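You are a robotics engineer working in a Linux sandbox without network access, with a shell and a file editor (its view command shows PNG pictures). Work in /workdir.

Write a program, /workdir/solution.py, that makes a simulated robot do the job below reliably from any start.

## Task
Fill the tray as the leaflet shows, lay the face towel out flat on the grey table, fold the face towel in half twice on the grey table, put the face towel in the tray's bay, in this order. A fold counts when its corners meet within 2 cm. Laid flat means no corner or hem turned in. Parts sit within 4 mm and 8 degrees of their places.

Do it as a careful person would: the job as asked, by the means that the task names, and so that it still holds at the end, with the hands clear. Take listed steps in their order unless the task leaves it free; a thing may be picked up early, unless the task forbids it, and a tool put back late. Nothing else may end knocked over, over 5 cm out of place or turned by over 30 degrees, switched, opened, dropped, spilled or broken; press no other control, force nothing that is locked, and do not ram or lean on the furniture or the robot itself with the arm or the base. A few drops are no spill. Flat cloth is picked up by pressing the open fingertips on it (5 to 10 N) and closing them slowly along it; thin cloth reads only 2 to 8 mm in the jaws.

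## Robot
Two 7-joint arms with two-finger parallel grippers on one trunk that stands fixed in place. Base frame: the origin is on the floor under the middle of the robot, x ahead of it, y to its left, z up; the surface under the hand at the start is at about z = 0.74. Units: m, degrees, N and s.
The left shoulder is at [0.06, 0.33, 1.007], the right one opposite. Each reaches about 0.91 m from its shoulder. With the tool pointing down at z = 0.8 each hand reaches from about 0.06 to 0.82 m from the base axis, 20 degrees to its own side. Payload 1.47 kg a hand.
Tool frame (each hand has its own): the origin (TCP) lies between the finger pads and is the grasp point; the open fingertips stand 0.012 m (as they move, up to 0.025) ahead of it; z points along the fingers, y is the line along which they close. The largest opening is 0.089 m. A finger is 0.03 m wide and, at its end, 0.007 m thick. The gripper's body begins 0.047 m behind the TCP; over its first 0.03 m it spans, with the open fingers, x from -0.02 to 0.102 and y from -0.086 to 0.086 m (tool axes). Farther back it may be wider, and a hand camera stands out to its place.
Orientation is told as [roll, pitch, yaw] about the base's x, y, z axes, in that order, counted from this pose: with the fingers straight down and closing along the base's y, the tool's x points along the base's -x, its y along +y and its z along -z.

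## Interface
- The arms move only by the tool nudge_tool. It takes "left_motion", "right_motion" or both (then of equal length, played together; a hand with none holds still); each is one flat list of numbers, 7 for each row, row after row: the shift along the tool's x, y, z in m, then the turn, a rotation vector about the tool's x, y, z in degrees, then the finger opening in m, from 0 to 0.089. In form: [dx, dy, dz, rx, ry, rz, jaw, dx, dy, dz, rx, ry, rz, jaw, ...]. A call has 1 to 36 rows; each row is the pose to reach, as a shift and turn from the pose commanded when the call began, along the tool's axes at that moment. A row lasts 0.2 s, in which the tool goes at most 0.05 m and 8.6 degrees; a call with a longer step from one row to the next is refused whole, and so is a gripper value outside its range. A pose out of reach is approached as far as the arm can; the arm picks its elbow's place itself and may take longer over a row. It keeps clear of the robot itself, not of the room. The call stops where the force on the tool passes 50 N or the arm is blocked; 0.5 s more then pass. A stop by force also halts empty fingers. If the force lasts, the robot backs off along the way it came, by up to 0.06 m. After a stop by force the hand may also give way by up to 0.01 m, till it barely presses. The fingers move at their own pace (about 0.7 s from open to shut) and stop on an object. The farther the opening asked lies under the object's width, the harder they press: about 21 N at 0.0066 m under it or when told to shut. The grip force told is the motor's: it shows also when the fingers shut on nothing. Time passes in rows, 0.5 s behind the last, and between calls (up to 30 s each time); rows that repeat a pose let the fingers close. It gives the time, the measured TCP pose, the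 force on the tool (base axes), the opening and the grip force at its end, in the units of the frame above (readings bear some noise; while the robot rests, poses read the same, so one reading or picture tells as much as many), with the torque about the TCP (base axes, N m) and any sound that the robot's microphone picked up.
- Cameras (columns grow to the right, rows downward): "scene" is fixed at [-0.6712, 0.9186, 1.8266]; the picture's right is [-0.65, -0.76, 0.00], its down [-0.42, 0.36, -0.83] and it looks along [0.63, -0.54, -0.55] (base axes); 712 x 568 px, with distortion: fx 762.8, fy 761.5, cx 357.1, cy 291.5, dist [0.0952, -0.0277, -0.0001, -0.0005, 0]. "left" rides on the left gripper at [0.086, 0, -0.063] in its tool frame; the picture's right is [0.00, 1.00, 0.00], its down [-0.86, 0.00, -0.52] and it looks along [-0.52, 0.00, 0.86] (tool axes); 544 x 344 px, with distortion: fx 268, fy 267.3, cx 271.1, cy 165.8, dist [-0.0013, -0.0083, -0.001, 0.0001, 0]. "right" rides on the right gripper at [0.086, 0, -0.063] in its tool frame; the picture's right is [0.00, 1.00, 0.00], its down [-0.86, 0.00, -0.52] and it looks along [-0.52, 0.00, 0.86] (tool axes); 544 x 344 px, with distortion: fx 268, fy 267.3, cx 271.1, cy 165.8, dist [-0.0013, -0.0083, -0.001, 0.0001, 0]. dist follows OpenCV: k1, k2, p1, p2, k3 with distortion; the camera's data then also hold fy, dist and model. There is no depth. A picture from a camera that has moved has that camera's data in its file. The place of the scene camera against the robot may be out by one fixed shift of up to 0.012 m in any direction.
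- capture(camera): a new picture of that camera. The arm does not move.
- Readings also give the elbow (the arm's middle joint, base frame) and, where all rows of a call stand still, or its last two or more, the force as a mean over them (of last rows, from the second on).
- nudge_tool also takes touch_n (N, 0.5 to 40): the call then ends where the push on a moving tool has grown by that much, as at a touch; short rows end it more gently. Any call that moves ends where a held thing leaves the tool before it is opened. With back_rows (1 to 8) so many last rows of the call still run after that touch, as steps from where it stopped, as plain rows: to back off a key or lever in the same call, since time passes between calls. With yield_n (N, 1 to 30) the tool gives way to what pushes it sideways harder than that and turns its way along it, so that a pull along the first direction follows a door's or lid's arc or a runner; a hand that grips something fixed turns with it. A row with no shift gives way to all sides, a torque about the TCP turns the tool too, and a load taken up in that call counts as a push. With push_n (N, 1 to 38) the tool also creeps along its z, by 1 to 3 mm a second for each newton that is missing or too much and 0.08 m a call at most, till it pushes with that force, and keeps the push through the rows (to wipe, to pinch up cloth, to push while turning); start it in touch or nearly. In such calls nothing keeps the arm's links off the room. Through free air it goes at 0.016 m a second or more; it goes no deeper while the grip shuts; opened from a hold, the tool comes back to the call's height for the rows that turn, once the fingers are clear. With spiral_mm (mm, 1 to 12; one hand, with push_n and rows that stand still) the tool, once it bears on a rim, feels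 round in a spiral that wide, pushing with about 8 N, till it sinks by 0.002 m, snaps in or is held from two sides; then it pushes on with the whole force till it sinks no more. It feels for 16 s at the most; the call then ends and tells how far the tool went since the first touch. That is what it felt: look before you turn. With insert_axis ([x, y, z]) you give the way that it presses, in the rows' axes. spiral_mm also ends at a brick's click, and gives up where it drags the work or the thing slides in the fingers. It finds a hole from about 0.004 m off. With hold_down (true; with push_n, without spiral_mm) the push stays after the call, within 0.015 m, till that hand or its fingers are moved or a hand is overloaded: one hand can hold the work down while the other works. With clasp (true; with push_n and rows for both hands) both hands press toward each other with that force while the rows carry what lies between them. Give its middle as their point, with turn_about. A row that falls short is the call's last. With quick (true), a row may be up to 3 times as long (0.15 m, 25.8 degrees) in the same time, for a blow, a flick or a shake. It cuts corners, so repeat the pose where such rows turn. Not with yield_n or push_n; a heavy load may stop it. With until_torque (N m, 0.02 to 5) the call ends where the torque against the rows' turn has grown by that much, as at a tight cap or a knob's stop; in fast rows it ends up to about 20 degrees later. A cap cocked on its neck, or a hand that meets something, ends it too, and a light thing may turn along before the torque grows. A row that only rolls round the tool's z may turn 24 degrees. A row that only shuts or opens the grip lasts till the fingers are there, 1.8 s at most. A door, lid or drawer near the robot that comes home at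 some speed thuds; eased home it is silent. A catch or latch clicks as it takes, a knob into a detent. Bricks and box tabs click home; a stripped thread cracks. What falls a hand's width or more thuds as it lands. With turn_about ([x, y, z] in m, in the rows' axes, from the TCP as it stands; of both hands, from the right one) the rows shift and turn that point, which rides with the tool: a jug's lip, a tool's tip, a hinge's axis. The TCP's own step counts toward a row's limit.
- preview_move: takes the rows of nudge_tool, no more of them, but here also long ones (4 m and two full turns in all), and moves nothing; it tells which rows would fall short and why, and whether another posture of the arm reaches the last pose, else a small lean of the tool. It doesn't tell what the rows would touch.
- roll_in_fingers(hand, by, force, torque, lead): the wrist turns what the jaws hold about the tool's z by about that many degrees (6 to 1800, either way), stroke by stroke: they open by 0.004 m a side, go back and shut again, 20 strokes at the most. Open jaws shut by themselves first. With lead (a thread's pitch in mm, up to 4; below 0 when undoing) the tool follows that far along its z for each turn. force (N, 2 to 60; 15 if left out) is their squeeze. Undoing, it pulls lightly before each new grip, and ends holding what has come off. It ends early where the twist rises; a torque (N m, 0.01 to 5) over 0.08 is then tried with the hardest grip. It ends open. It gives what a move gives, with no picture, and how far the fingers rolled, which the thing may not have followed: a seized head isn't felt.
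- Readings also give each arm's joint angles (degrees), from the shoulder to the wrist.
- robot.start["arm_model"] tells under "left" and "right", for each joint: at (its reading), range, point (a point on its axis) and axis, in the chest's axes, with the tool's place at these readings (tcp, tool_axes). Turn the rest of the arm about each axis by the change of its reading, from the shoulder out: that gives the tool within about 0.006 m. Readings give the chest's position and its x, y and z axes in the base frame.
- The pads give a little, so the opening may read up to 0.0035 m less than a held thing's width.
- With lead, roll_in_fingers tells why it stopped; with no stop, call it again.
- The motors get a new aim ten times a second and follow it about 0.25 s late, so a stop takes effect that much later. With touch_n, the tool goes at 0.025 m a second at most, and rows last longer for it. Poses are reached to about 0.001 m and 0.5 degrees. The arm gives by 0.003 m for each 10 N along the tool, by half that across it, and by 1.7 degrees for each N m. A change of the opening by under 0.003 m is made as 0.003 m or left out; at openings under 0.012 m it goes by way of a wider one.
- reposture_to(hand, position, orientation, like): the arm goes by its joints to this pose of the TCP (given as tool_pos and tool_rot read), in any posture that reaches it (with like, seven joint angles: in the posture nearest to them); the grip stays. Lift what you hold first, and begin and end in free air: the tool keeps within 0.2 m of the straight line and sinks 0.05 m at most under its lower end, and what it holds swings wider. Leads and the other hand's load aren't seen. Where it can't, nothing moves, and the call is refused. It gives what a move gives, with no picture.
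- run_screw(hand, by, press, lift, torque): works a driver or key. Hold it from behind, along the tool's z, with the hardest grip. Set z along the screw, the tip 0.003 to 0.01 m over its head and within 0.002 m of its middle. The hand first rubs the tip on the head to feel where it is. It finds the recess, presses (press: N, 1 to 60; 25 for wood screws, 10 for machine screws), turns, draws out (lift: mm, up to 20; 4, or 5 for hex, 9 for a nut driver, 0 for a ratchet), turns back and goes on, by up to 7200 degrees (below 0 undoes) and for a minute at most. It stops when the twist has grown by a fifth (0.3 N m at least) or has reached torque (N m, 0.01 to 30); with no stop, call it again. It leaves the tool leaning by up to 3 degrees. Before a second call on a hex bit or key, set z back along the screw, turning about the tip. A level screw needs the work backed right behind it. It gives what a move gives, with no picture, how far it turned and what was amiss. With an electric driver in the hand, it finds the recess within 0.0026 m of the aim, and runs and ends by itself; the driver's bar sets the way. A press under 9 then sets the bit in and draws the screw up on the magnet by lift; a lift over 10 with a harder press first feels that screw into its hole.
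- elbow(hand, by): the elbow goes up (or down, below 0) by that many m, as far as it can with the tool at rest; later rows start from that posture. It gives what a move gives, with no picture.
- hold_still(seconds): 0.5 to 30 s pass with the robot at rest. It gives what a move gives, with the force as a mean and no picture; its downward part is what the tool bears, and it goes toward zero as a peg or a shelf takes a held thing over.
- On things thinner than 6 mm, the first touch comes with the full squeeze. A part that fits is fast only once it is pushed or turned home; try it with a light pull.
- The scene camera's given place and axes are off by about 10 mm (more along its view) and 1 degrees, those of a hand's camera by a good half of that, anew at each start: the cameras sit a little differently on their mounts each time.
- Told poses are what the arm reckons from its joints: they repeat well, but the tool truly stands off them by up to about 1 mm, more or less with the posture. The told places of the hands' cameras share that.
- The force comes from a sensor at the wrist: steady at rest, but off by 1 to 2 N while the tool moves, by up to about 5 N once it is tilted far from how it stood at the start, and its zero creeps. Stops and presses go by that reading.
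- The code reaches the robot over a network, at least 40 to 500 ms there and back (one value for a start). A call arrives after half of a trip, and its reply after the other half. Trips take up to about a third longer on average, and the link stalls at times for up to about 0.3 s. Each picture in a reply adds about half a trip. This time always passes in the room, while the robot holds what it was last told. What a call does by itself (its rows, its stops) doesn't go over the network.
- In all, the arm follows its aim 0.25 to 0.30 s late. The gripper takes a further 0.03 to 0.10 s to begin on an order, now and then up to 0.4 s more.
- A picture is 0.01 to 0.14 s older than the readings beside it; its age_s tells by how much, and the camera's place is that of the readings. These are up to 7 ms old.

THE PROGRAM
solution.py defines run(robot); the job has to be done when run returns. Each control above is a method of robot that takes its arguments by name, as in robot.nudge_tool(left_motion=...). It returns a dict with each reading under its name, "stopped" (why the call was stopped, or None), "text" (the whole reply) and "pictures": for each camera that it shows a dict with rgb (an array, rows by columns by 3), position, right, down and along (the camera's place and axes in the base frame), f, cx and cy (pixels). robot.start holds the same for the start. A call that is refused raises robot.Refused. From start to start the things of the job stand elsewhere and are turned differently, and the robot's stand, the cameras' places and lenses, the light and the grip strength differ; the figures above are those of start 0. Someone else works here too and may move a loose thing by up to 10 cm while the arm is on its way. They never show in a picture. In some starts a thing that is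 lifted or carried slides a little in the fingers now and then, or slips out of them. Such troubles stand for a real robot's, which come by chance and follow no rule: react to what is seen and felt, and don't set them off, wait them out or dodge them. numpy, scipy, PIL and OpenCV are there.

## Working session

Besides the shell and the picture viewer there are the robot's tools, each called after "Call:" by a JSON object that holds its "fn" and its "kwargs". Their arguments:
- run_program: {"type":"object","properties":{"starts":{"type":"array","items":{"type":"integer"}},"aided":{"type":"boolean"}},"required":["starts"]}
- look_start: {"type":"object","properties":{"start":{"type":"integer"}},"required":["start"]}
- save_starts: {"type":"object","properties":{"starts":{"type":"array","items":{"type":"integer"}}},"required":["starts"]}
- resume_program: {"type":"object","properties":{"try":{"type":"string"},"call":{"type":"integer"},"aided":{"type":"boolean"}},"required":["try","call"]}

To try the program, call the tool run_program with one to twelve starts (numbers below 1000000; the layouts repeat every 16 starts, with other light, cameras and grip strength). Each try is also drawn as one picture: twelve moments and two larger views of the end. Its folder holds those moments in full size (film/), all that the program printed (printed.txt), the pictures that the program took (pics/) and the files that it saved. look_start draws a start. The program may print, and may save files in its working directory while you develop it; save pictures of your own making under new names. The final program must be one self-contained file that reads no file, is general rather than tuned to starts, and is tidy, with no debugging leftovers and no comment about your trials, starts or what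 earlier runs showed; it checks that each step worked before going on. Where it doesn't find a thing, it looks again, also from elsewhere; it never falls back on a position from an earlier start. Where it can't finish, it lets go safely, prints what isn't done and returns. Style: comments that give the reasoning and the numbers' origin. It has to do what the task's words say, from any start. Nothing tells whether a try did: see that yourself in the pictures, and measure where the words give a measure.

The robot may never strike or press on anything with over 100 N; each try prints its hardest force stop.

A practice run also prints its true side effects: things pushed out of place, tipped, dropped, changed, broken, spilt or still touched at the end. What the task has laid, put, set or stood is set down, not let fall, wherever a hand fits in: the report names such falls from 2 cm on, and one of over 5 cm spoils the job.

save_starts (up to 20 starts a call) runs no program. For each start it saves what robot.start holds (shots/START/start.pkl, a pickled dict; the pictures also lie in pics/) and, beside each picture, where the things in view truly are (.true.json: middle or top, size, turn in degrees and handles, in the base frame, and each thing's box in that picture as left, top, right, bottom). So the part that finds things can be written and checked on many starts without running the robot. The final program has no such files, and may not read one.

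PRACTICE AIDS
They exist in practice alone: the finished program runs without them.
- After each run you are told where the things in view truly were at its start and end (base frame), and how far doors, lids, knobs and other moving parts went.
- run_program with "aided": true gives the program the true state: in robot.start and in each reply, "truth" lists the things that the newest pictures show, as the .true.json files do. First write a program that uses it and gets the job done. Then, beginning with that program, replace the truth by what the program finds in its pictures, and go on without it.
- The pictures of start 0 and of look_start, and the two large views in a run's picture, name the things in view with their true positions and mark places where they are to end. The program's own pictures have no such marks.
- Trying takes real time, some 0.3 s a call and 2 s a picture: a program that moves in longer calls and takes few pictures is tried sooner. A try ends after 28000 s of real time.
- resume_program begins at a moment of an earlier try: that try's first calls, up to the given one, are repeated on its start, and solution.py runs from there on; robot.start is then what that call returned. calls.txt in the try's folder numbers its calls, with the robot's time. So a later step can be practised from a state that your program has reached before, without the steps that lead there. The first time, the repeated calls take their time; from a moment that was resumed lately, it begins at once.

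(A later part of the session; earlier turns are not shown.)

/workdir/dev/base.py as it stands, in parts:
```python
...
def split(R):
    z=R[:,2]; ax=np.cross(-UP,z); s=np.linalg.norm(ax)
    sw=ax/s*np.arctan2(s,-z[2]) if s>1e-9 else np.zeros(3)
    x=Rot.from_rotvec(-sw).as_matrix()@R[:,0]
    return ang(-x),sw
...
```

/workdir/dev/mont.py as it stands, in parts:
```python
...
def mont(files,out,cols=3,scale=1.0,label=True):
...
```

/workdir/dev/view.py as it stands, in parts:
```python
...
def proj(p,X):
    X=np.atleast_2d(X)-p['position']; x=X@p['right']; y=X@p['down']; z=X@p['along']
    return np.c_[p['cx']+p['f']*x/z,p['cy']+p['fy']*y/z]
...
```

View /workdir/tmp/m.png

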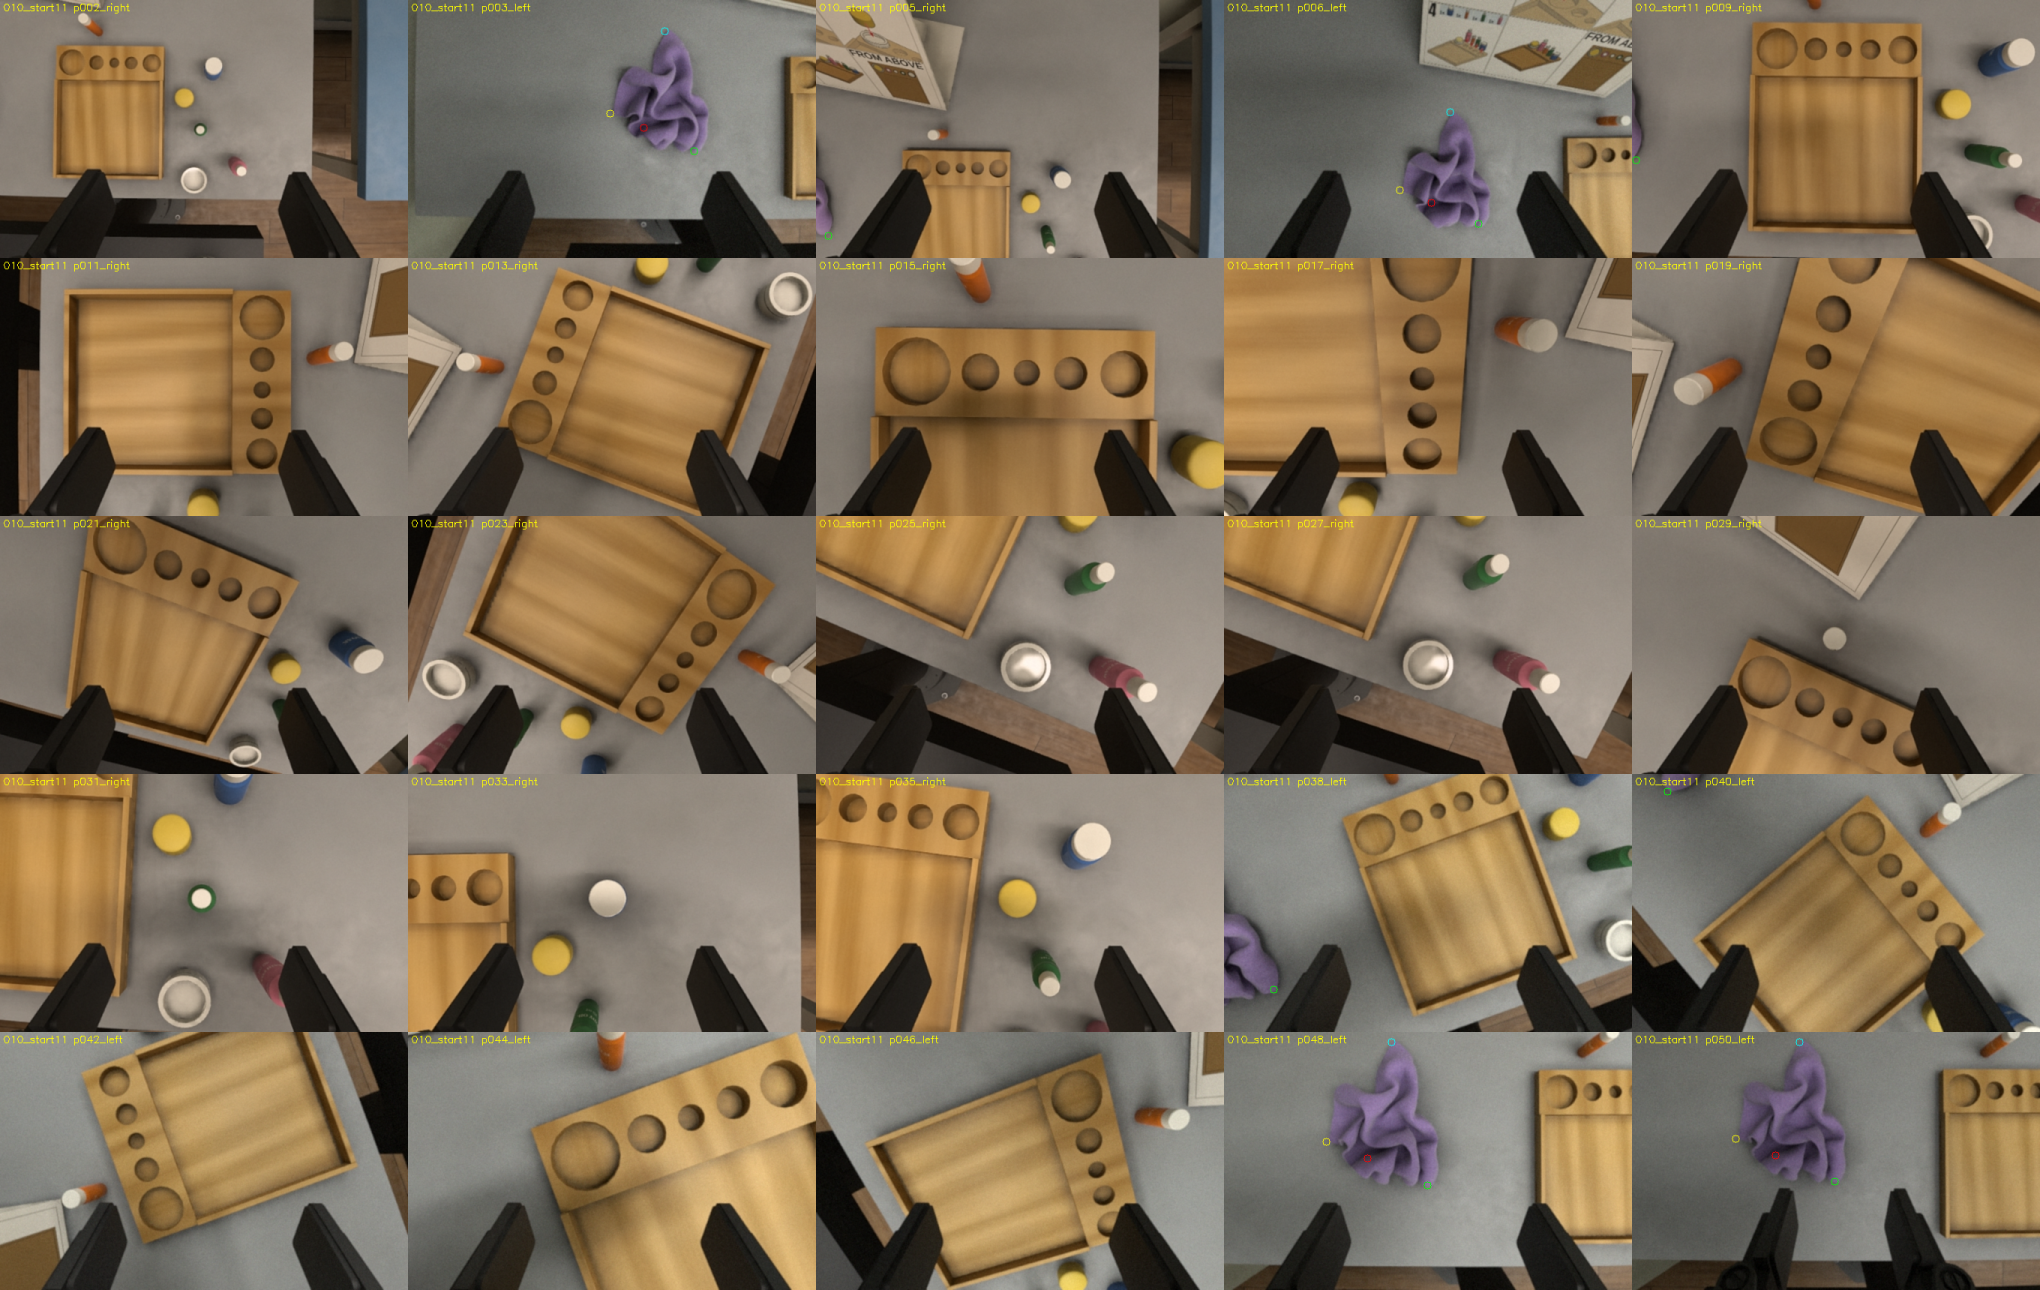

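```bash
cd /workdir; ls; ls src dev runs | head -80; cat src/10_geometry.py
```

```text
dev
pics
runs
shots
solution.py
src
start0
tmp
dev:
base.py
e1.py
e2.py
e3.py
e4.py
e5.py
e6.py
e7.py
e8.py
e9.py
hooks.py
mont.py
st1.py
view.py

runs:
002_start1
003_start1
003_start3
003_start4
003_start6
004_start1
004_start11
004_start4
005_start3
006_start3
007_start3
008_start3
009_start3
010_start0
010_start11
010_start12
010_start13
010_start2
010_start6

src:
10_geometry.py
20_view.py
30_robot.py
from collections import namedtuple

import cv2
import numpy as np
from scipy.optimize import least_squares
from scipy.spatial.transform import Rotation

# ---------------------------------------------------------------------------------------
# Geometry. Metres and degrees in the robot's base frame unless said otherwise.
# ---------------------------------------------------------------------------------------

TABLE = 0.74                                  # height of the table top, from the job's data
UP = np.array([0.0, 0.0, 1.0])
HANDS = ("left", "right")
OTHER = {"left": "right", "right": "left"}
SHOULDER = {"left": np.array([0.06, 0.33, 1.007]), "right": np.array([0.06, -0.33, 1.007])}
FINGERS_DOWN = np.diag([-1.0, 1.0, -1.0])     # the tool's axes at roll = pitch = yaw = 0
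OPEN = 0.089
CAMERA_AT = np.array([0.086, 0.0, -0.063])    # a hand's camera in its tool frame
CAMERA_PITCH = 31.3                           # its view against the fingers: asin(0.52)

# A hand's pose, told by the point midway between the fingertips: they touch things first.
Pose = namedtuple("Pose", "tip axes jaw")


class Unfinished(Exception):
    """A step cannot be done; the text says why."""


def unit(v):
    return np.asarray(v, float) / max(np.linalg.norm(v), 1e-12)


def level(v):
    """The horizontal part of a vector."""
    return np.array([v[0], v[1], 0.0])


def at_height(p, z):
    return np.array([p[0], p[1], z])


def span(v):
    """Horizontal length."""
    return float(np.hypot(v[0], v[1]))


def heading(degrees):
    return np.array([np.cos(np.radians(degrees)), np.sin(np.radians(degrees)), 0.0])


def bearing(v):
    return float(np.degrees(np.arctan2(v[1], v[0])))


def wrap(degrees):
    return (degrees + 180.0) % 360.0 - 180.0


def turn(vector):
    """Rotation matrix of a rotation vector in degrees."""
    return Rotation.from_rotvec(vector, degrees=True).as_matrix()


def leaned(axes, by, toward):
    """The same tool axes with the fingers swung from straight down toward a bearing."""
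    return turn(np.cross(heading(toward), UP) * by) @ axes


def facing(yaw, lean=0.0, toward=0.0):
    """Tool axes with the camera looking along the bearing yaw and the jaws closing across it."""
    return leaned(turn(UP * yaw) @ FINGERS_DOWN, lean, toward)


def yaw_and_swing(axes):
    """Splits tool axes into a yaw about the vertical and the swing (rotation vector) after it."""
    pivot = np.cross(-UP, axes[:, 2])
    swing = unit(pivot) * np.degrees(np.arctan2(np.linalg.norm(pivot), -axes[2, 2]))
    return bearing(turn(-swing) @ -axes[:, 0]), swing


def tip_lead(jaw):
    """How far the fingertips stand ahead of the TCP. They swing on 55 mm links, which gives
    the stated 12 mm when open and 25 mm at most."""
    return np.sqrt(0.055 ** 2 - (jaw / 2 - 0.0086) ** 2) - 0.030


def tcp_of(pose):
    return pose.tip - pose.axes[:, 2] * tip_lead(pose.jaw)


def in_reach(hand, pose):
    """By the arm model, the wrist joint lies 0.247 behind the TCP and 0.076 off the tool's
    axis, and gets 0.649 from the shoulder. The last 0.017 are left: the arm is weak there."""
    along = pose.axes[:, 2]
    v = tcp_of(pose) - 0.247 * along - SHOULDER[hand]
    axial = v @ along
    return np.hypot(axial, np.linalg.norm(v - axial * along) - 0.076) < 0.632


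def wrist_twist(hand, pose):
    """The yaw against the arm's own bearing, 0 to 360: the last joint ends near 0 and 360."""
    return (yaw_and_swing(pose.axes)[0] - bearing(pose.tip - SHOULDER[hand])) % 360.0


def twist_ok(hand, pose, margin=25.0):
    return margin < wrist_twist(hand, pose) < 360.0 - margin


def reaching(hand, tip, axes, jaw):
    """The pose asked for, leaned away from the shoulder just as far as the reach needs."""
    tip = np.asarray(tip, float)
    for lean in range(0, 66):
        pose = Pose(tip, leaned(axes, lean, bearing(tip - SHOULDER[hand])), jaw)
        if in_reach(hand, pose):
            break
    return pose


def looking(place, yaw, slant=0.0):
    """The pose that puts a hand's camera at a place, looking down, or slant degrees ahead."""
    axes = facing(yaw, CAMERA_PITCH - slant, yaw + 180.0)
    return Pose(np.asarray(place, float) + axes @ (UP * tip_lead(OPEN) - CAMERA_AT), axes, OPEN)
```

```bash
cd /workdir; cat src/20_view.py src/30_robot.py dev/hooks.py dev/e9.py
```

```text
# ---------------------------------------------------------------------------------------
# Pictures
# ---------------------------------------------------------------------------------------

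class View:
    """One picture of a hand's camera. mount is that camera's error on its mount (a shift and
    a rotation vector in its own axes); it is shared, so older views gain from a calibration."""

    def __init__(self, picture, mount, pose):
        self.rgb = np.asarray(picture["rgb"], np.float32)
        self.mount, self.pose = mount, pose
        self.told_place = np.asarray(picture["position"], float)
        told = np.column_stack([picture[k] for k in ("right", "down", "along")])
        self.told_axes = Rotation.from_matrix(told).as_matrix()
        self.focal = np.array([picture["f"], picture.get("fy", picture["f"])])
        self.centre = np.array([picture["cx"], picture["cy"]])
        self.dist = np.asarray(picture.get("dist", np.zeros(5)), float)
        self.size = np.array(self.rgb.shape[1::-1])

    def frame(self, mount=None):
        mount = self.mount if mount is None else mount
        return self.told_place + self.told_axes @ mount[:3], self.told_axes @ turn(mount[3:])

    @property
    def place(self):
        return self.frame()[0]

    def project(self, points, mount=None):
        """Pixels of points (any shape, last axis xyz)."""
        place, axes = self.frame(mount)
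        local = (np.asarray(points) - place) @ axes
        depth = np.maximum(local[..., 2], 1e-3)
        x, y = local[..., 0] / depth, local[..., 1] / depth
        k1, k2, p1, p2, k3 = self.dist
        r2 = np.minimum(x * x + y * y, 2.0)   # the lens model only holds inside the picture
        radial = 1 + r2 * (k1 + r2 * (k2 + r2 * k3))
        bent = [x * radial + 2 * p1 * x * y + p2 * (r2 + 2 * x * x),
                y * radial + 2 * p2 * x * y + p1 * (r2 + 2 * y * y)]
        return np.stack(bent, -1) * self.focal + self.centre

    def on_plane(self, pixels, z):
        """Where the rays of pixels meet the level plane at height z."""
        pixels = np.asarray(pixels, float)
        ideal = cv2.undistortPoints(((pixels - self.centre) / self.focal).reshape(-1, 1, 2),
                                    np.eye(3), self.dist).reshape(-1, 2)
        place, axes = self.frame()
        rays = np.column_stack([ideal, np.ones(len(ideal))]) @ axes.T
        reach = (z - place[2]) / np.minimum(rays[:, 2], -1e-3)
        return (place + rays * reach[:, None]).reshape(pixels.shape[:-1] + (3,))


# ---------------------------------------------------------------------------------------
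# Moving
# ---------------------------------------------------------------------------------------

class Arms:
    """Moves the hands through absolute poses and keeps the newest readings."""

    def __init__(self, robot):
        self.robot = robot
        self.now = robot.start
        self.jaw = {hand: min(OPEN, self.now[hand + "_width"]) for hand in HANDS}
        self.mount = {hand: np.zeros(6) for hand in HANDS}

    def call(self, control, **arguments):
        reply = getattr(self.robot, control)(**arguments)
        if "left_tool_pos" in reply:
            self.now = reply
        return reply

    def width(self, hand):
        return self.now[hand + "_width"]

    def force(self, hand):
        return np.array(self.now.get(hand + "_mean force", self.now[hand + "_ft_force"]))

    def pose(self, hand):
        """The measured pose, with the opening last asked for."""
        turned = Rotation.from_euler("xyz", self.now[hand + "_tool_rot"], degrees=True)
        axes = turned.as_matrix() @ FINGERS_DOWN
        tip = self.now[hand + "_tool_pos"] + axes[:, 2] * tip_lead(self.jaw[hand])
        return Pose(tip, axes, self.jaw[hand])

    def look(self, hand):
        picture = self.call("capture", camera=hand)["pictures"][hand]
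        return View(picture, self.mount[hand], self.pose(hand))

    def play(self, rows, **options):
        """Sends rows (hand: poses) as they are, as shifts and turns from the present pose."""
        for hand, poses in rows.items():
            here = self.pose(hand)
            flat = []
            for pose in poses:
                flat += list(here.axes.T @ (tcp_of(pose) - tcp_of(here)))
                flat += list(Rotation.from_matrix(here.axes.T @ pose.axes).as_rotvec(degrees=True))
                flat.append(min(max(pose.jaw, 0.0), OPEN))
            options[hand + "_motion"] = [float(v) for v in flat]
        reply = self.call("nudge_tool", **options)
        for hand, poses in rows.items():
            self.jaw[hand] = poses[-1].jaw
        return reply

    def legs(self, hand, ways):
        """Each leg to the ways as (start, end, start yaw, end yaw). The yaws are counted on,
        so that the hand turns the way round that its last joint allows."""
        start = self.pose(hand)
        joint = self.now[hand + "_joint angles"][6] * (1 if hand == "left" else -1)
        rough = bearing(start.tip - SHOULDER[hand]) + 180.0 + joint
        yaw = rough + wrap(yaw_and_swing(start.axes)[0] - rough)
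        for end in ways:
            goal = bearing(end.tip - SHOULDER[hand]) + wrist_twist(hand, end)
            if abs(wrap(goal - yaw)) < 20.0:
                goal = yaw + wrap(goal - yaw)
            yield start, end, yaw, goal
            start, yaw = end, goal

    def go(self, ways, step=0.04, twist=8.0, **options):
        """Moves the hands together through their ways (hand: pose or list of poses) by at
        most step metres and twist degrees a row. Tells whether they got there unstopped."""
        ways = {hand: [w] if isinstance(w, Pose) else w for hand, w in ways.items()}
        rows = {hand: [] for hand in ways}
        for together in zip(*[self.legs(hand, w) for hand, w in ways.items()]):
            count = 1
            for start, end, yaw, goal in together:
                swing = np.linalg.norm(yaw_and_swing(end.axes)[1] - yaw_and_swing(start.axes)[1])
                angle = np.hypot(goal - yaw, swing)
                length = np.linalg.norm(end.tip - start.tip)
                count = max(count, int(np.ceil(max(length / step, angle / twist) - 1e-6)))
            for hand, (start, end, yaw, goal) in zip(ways, together):
                first, last = yaw_and_swing(start.axes)[1], yaw_and_swing(end.axes)[1]
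                for f in np.arange(1, count + 1) / count:
                    axes = turn(first + f * (last - first)) @ facing(yaw + f * (goal - yaw))
                    rows[hand].append(Pose(start.tip + f * (end.tip - start.tip), axes,
                                           start.jaw + f * (end.jaw - start.jaw)))
        total = len(next(iter(rows.values())))
        for part in np.array_split(np.arange(total), -(-total // 36)):   # 36 rows fit a call
            reply = self.play({hand: [r[i] for i in part] for hand, r in rows.items()}, **options)
            if reply["stopped"] or not all(self.near(h, r[part[-1]]) for h, r in rows.items()):
                return False
        return True

    def near(self, hand, pose, within=0.012, degrees=3.0):
        here = self.pose(hand)
        angle = np.degrees(Rotation.from_matrix(here.axes.T @ pose.axes).magnitude())
        return np.linalg.norm(here.tip - pose.tip) < within and angle < degrees


# ======== development hooks (not part of the final program) ========
import os, pickle, time, re
LOG = open('log.txt', 'w')
_m = re.search(r'start(\d+)', os.getcwd()); START = int(_m.group(1)) if _m else 0
DEV = {'n': 0, 'truth': None, 'arms': None}
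def rnd(a, n=3): return np.round(np.asarray(a, float), n).tolist()
def log(*a):
    t = DEV['arms'].now['t'] if DEV['arms'] else 0
    print('[%d %.0fs]' % (DEV['n'], t), *a, file=LOG, flush=True)
def truth():
    t = DEV['truth']
    return None if t is None else {x['name']: x for x in (t['things'] if isinstance(t, dict) else t)}
_call, _go = Arms.call, Arms.go
def call(self, control, **k):
    DEV['arms'] = self
    try:
        r = _call(self, control, **k)
    except Exception as e:
        log('REFUSED', control, e); raise
    DEV['n'] += 1
    if 'truth' in r: DEV['truth'] = r['truth']
    if r.get('stopped') and 'as was asked' not in r['stopped']: log('STOP', r['stopped'][:150])
    for l in r['text'].split('\n'):
        if 'out of reach' in l or 'sound' in l.lower() or 'heard' in l.lower(): log('TEXT', l[:220], self.now['left_joint angles'] if l.startswith('left') else self.now['right_joint angles'])
    if control == 'capture':
        h = k['camera']; p = dict(r['pictures'][h]); p['truth'] = truth(); p['hand'] = h
        if h != 'scene': p['mount'] = self.mount[h].copy(); p['pose'] = tuple(self.pose(h))
        pickle.dump(p, open('p%03d_%s.pkl' % (DEV['n'], h), 'wb'))
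    return r
Arms.call = call
def run(robot):
    a=Arms(robot); DEV['truth']=robot.start['truth']; T=truth(); bay=np.array(T["tray's bay"]['top']); c=bay+[.034,0,0]
    a.go({'left':looking([.45,.36,1.17],180),'right':looking([.42,-.32,1.2],180)}); a.look('right'); a.look('left')
    a.go({'right':looking([.65,-.25,1.2],180),'left':looking([.62,.3,1.2],180)}); a.look('right'); a.look('left')
    a.go({'left':looking([.45,.42,1.15],180)})
    for d,z,yaw,sl in (((0,0),1.04,180,0),((.03,0),1.02,270,0),((.03,0),1.02,110,0),((.1,.0),.93,180,0),((.11,.05),.93,270,20),((.11,-.05),.93,110,20),((.14,0),1.0,200,25),((-.02,.02),1.0,300,15)):
        p=looking([c[0]+d[0],c[1]+d[1],z],yaw,sl); log(in_reach('right',p),wrist_twist('right',p))
        if in_reach('right',p): a.go({'right':p}); a.look('right')
    for n in ['small soap dish','bath foam bottle','lip balm stick','body oil bottle','foot soak jar','round guest soap']:
        q=np.array(T[n]['centre']); az=bearing(q-SHOULDER['right'])
        a.go({'right':looking([q[0],q[1],.98],az+180)}); a.look('right'); log(n,a.now['right_joint angles'])
    a.go({'right':looking([.42,c[1]-.38,1.15],160)})
    for d,z,yaw,sl in (((0,0.04),1.04,160,0),((.03,0.04),1.02,230,0),((.03,0.04),1.02,70,0),((.1,.06),.93,160,0),((.05,.1),1.,250,15)):
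        p=looking([c[0]+d[0],c[1]+d[1],z],yaw,sl); log(in_reach('left',p),wrist_twist('left',p))
        if in_reach('left',p): a.go({'left':p}); a.look('left')
    p=looking([c[0],c[1]+.3,1.1],180)
    for j in (.089,.05,.02,0): a.go({'left':[p._replace(jaw=j)]*4}); a.look('left')
```

```bash
cd /workdir; cat dev/view.py dev/mont.py; ls runs/010_start0; python3 dev/view.py tmp/m.png 3 1 runs/010_start0/p00[2-9]*.pkl runs/010_start0/p01*.pkl runs/010_start0/p02[0-3]*.pkl; python3 -c "
import pickle
p=pickle.load(open('runs/010_start0/p009_right.pkl','rb'))
for k,v in p['truth'].items(): print(k,v)
"
```

```text
import sys, cv2, numpy as np, glob, pickle
sys.path.insert(0,'/workdir/dev')
from mont import mont
def proj(p,X):
    X=np.atleast_2d(X)-p['position']; x=X@p['right']; y=X@p['down']; z=X@p['along']
    return np.c_[p['cx']+p['f']*x/z,p['cy']+p['fy']*y/z]
def draw(f,mark=True):
    p=pickle.load(open(f,'rb')); im=np.ascontiguousarray(p['rgb'][...,::-1])
    if mark and p.get('truth') and 'face towel' in p['truth']:
        for i,u in enumerate(proj(p,np.array(p['truth']['face towel']['own_corners']))):
            if np.abs(u).max()<3000: cv2.circle(im,tuple(int(v) for v in u),5,[(0,0,255),(0,255,0),(255,255,0),(0,255,255)][i],1)
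    cv2.putText(im,f.split('/')[-2][-11:]+' '+f.split('/')[-1][:-4],(4,14),0,.45,(0,255,255),1)
    return im
if __name__=='__main__':
    fs=sys.argv[4:]
    mont([draw(f) for f in fs],sys.argv[1],int(sys.argv[2]),float(sys.argv[3]))
import sys, cv2, numpy as np, glob, os
def mont(files,out,cols=3,scale=1.0,label=True):
    ims=[]
    for f in files:
        i=cv2.imread(f) if isinstance(f,str) else f
        if scale!=1: i=cv2.resize(i,None,fx=scale,fy=scale,interpolation=cv2.INTER_AREA if scale<1 else cv2.INTER_CUBIC)
        if label and isinstance(f,str): cv2.putText(i,'/'.join(f.split('/')[-3:]).replace('/pics','').replace('.png',''),(4,14),0,.45,(0,255,255),1)
        ims.append(i)
    h=max(i.shape[0] for i in ims); w=max(i.shape[1] for i in ims)
    rows=(len(ims)+cols-1)//cols
    M=np.zeros((rows*h,cols*w,3),np.uint8)
    for k,i in enumerate(ims): M[k//cols*h:k//cols*h+i.shape[0],k%cols*w:k%cols*w+i.shape[1]]=i
    cv2.imwrite(out,M)
if __name__=='__main__':
    mont(sys.argv[4:],sys.argv[1],int(sys.argv[2]),float(sys.argv[3]))
calls.txt
film
film.png
log.txt
p002_right.pkl
p003_left.pkl
p005_right.pkl
p006_left.pkl
p009_right.pkl
p011_right.pkl
p013_right.pkl
p015_right.pkl
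p017_right.pkl
p019_right.pkl
p021_right.pkl
p023_right.pkl
p025_right.pkl
p027_right.pkl
p029_right.pkl
p031_right.pkl
p033_right.pkl
p035_right.pkl
p038_left.pkl
p040_left.pkl
p042_left.pkl
p044_left.pkl
p046_left.pkl
p048_left.pkl
p050_left.pkl
p052_left.pkl
p054_left.pkl
pics
printed.txt
solution.py
small soap dish {'name': 'small soap dish', 'centre': [0.271, -0.368, 0.751], 'size': [0.056, 0.056, 0.022], 'yaw': 2.0, 'tilt': 0, 'foot_top_z': [0.74, 0.762]}
bath foam bottle {'name': 'bath foam bottle', 'centre': [0.435, -0.279, 0.782], 'size': [0.03, 0.03, 0.085], 'yaw': 3.0, 'tilt': 0, 'foot_top_z': [0.74, 0.825]}
lip balm stick {'name': 'lip balm stick', 'centre': [0.355, -0.342, 0.771], 'size': [0.02, 0.02, 0.062], 'yaw': -43.0, 'tilt': 0, 'foot_top_z': [0.74, 0.802]}
body oil bottle {'name': 'body oil bottle', 'centre': [0.233, -0.275, 0.776], 'size': [0.026, 0.026, 0.072], 'yaw': 54.0, 'tilt': 0, 'foot_top_z': [0.74, 0.812]}
foot soak jar {'name': 'foot soak jar', 'centre': [0.532, -0.431, 0.766], 'size': [0.038, 0.038, 0.052], 'yaw': -95.0, 'tilt': 0, 'foot_top_z': [0.74, 0.792]}
round guest soap {'name': 'round guest soap', 'centre': [0.541, -0.295, 0.751], 'size': [0.041, 0.041, 0.023], 'yaw': -22.0, 'tilt': 0, 'foot_top_z': [0.74, 0.763]}
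face towel {'name': 'face towel', 'centre': [0.396, 0.225, 0.757], 'corners': [[0.299, 0.169, 0.743], [0.389, 0.123, 0.743], [0.554, 0.208, 0.743], [0.37, 0.334, 0.751]], 'top_z': 0.797, 'own_corners': [[0.352, 0.264, 0.743], [0.299, 0.169, 0.743], [0.554, 0.208, 0.743], [0.37, 0.334, 0.751]], 'lies_open': 0.4}
grey table {'name': 'grey table', 'top': [0.57, 0.109, 0.74], 'size': [1.34, 0.72], 'yaw': 90.0}
tray's bay {'name': "tray's bay", 'top': [0.361, -0.117, 0.746], 'size': [0.22, 0.206], 'yaw': 90.0}
guest tray {'name': 'guest tray', 'centre': [0.395, -0.117, 0.751], 'size': [0.236, 0.29, 0.022], 'yaw': -90.0, 'tilt': 0, 'foot_top_z': [0.74, 0.762]}
```

View /workdir/tmp/m.png

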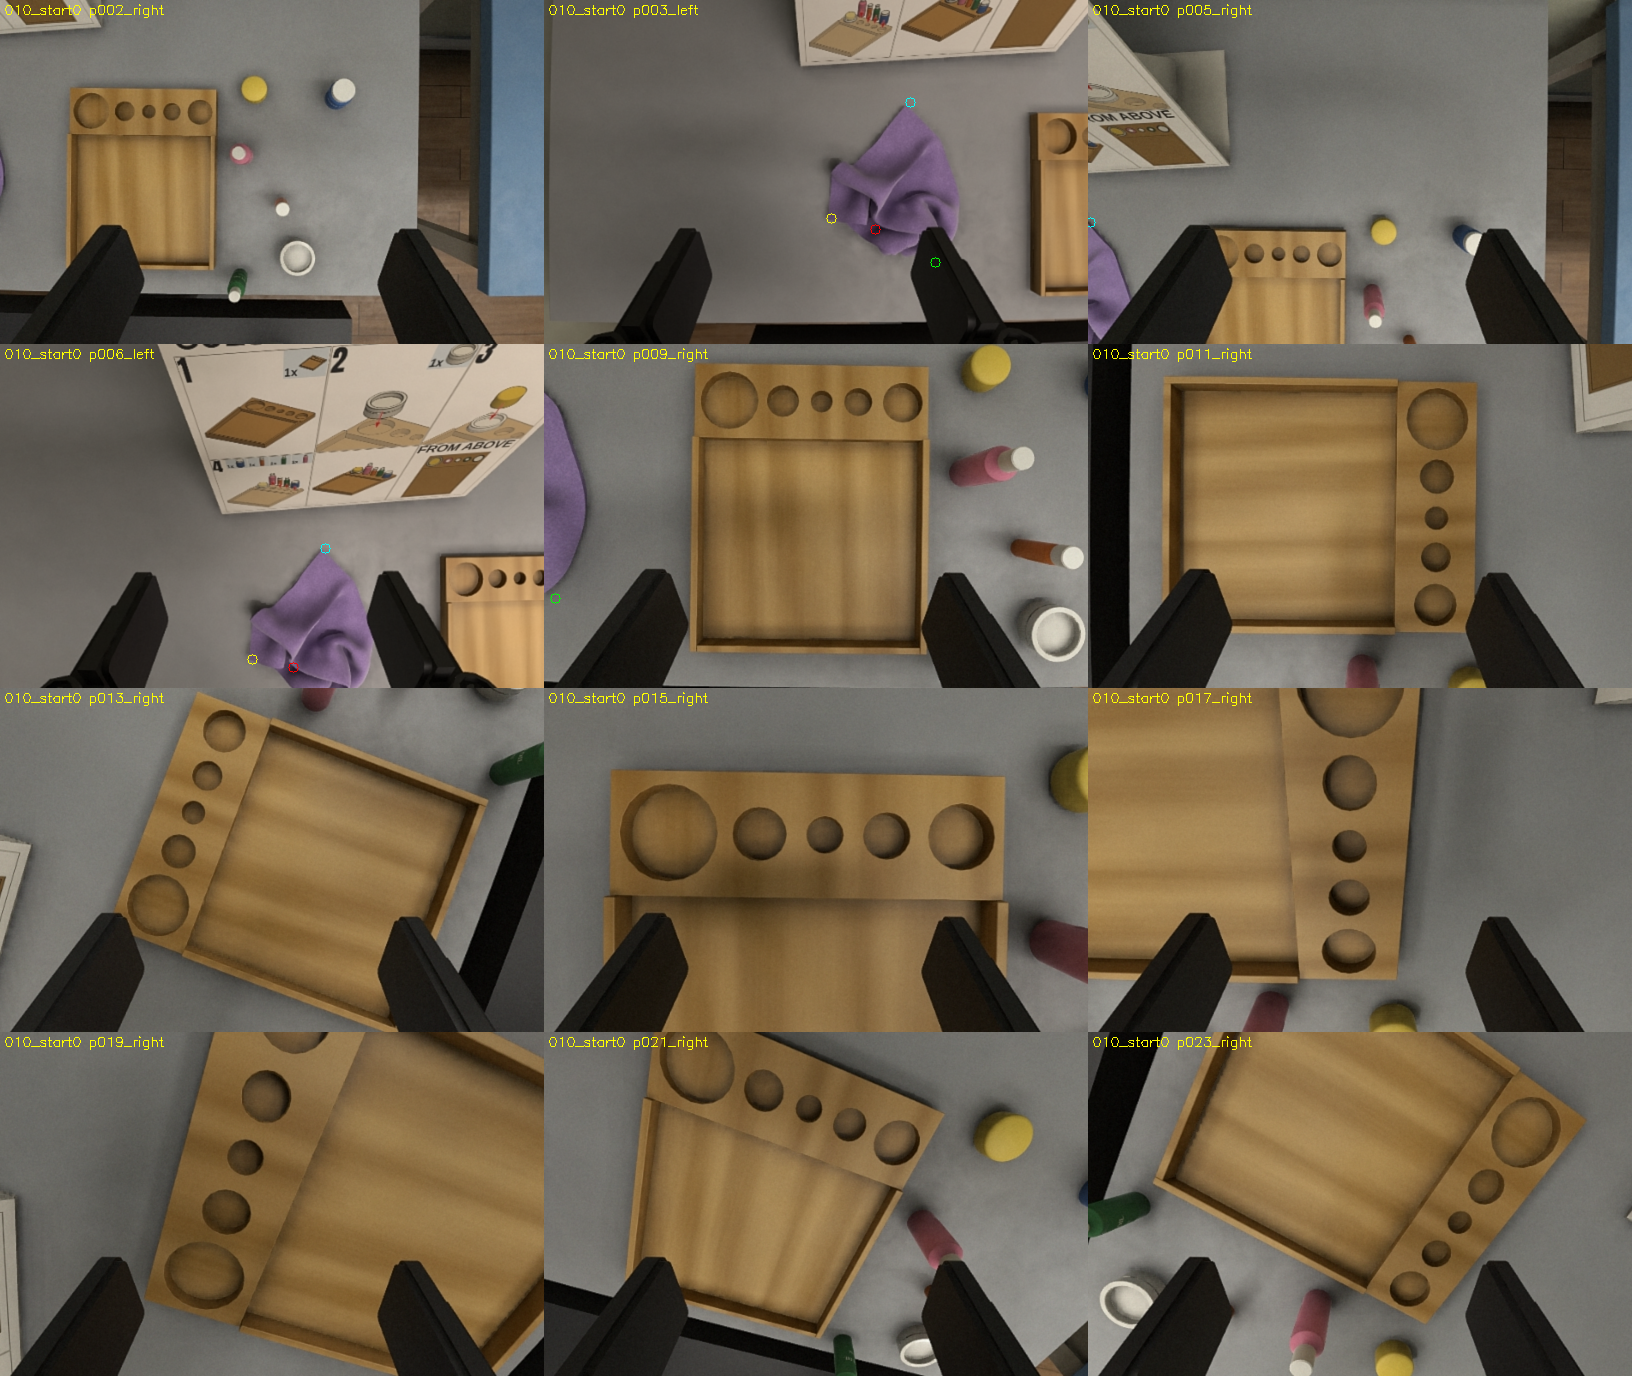

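```bash
cd /workdir; cat > dev/crop.py <<'EOF'
import sys,glob,pickle,cv2,numpy as np
sys.path.insert(0,'/workdir/dev')
from mont import mont
from view import proj
names=['small soap dish','bath foam bottle','lip balm stick','body oil bottle','foot soak jar','round guest soap']
ims=[]
for n in names:
    c=[]
    for f in sorted(glob.glob('runs/010_start*/p0*.pkl')):
        p=pickle.load(open(f,'rb'))
        if not p['truth'] or n not in p['truth']: continue
        X=np.array(p['truth'][n]['centre']); u=proj(p,X)[0]; d=np.linalg.norm(X-p['position']); 
        z=(X-p['position'])@p['along']
        R=int(268/z*0.055)
        if z>0 and R<u[0]<544-R and R<u[1]<344-R-(60 if abs(u[0]-272)>90 else 0):
            ang=np.degrees(np.arccos((p['position']-X)[2]/d))
            im=p['rgb'][int(u[1])-R:int(u[1])+R,int(u[0])-R:int(u[0])+R,::-1]
            im=cv2.resize(im,(240,240),interpolation=cv2.INTER_CUBIC); cv2.putText(im,'%s %s %d'%(f.split('/')[1][9:],f.split('/')[2][:4],ang),(2,12),0,.4,(0,255,255),1)
            c.append((ang,d,im))
    c.sort(key=lambda t:t[0]); 
    idx=np.linspace(0,len(c)-1,6).astype(int)
    ims+=[c[i][2] for i in idx]
mont(ims,'tmp/m.png',6,1)
EOF
python3 dev/crop.py
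```

```text
(no output)
```

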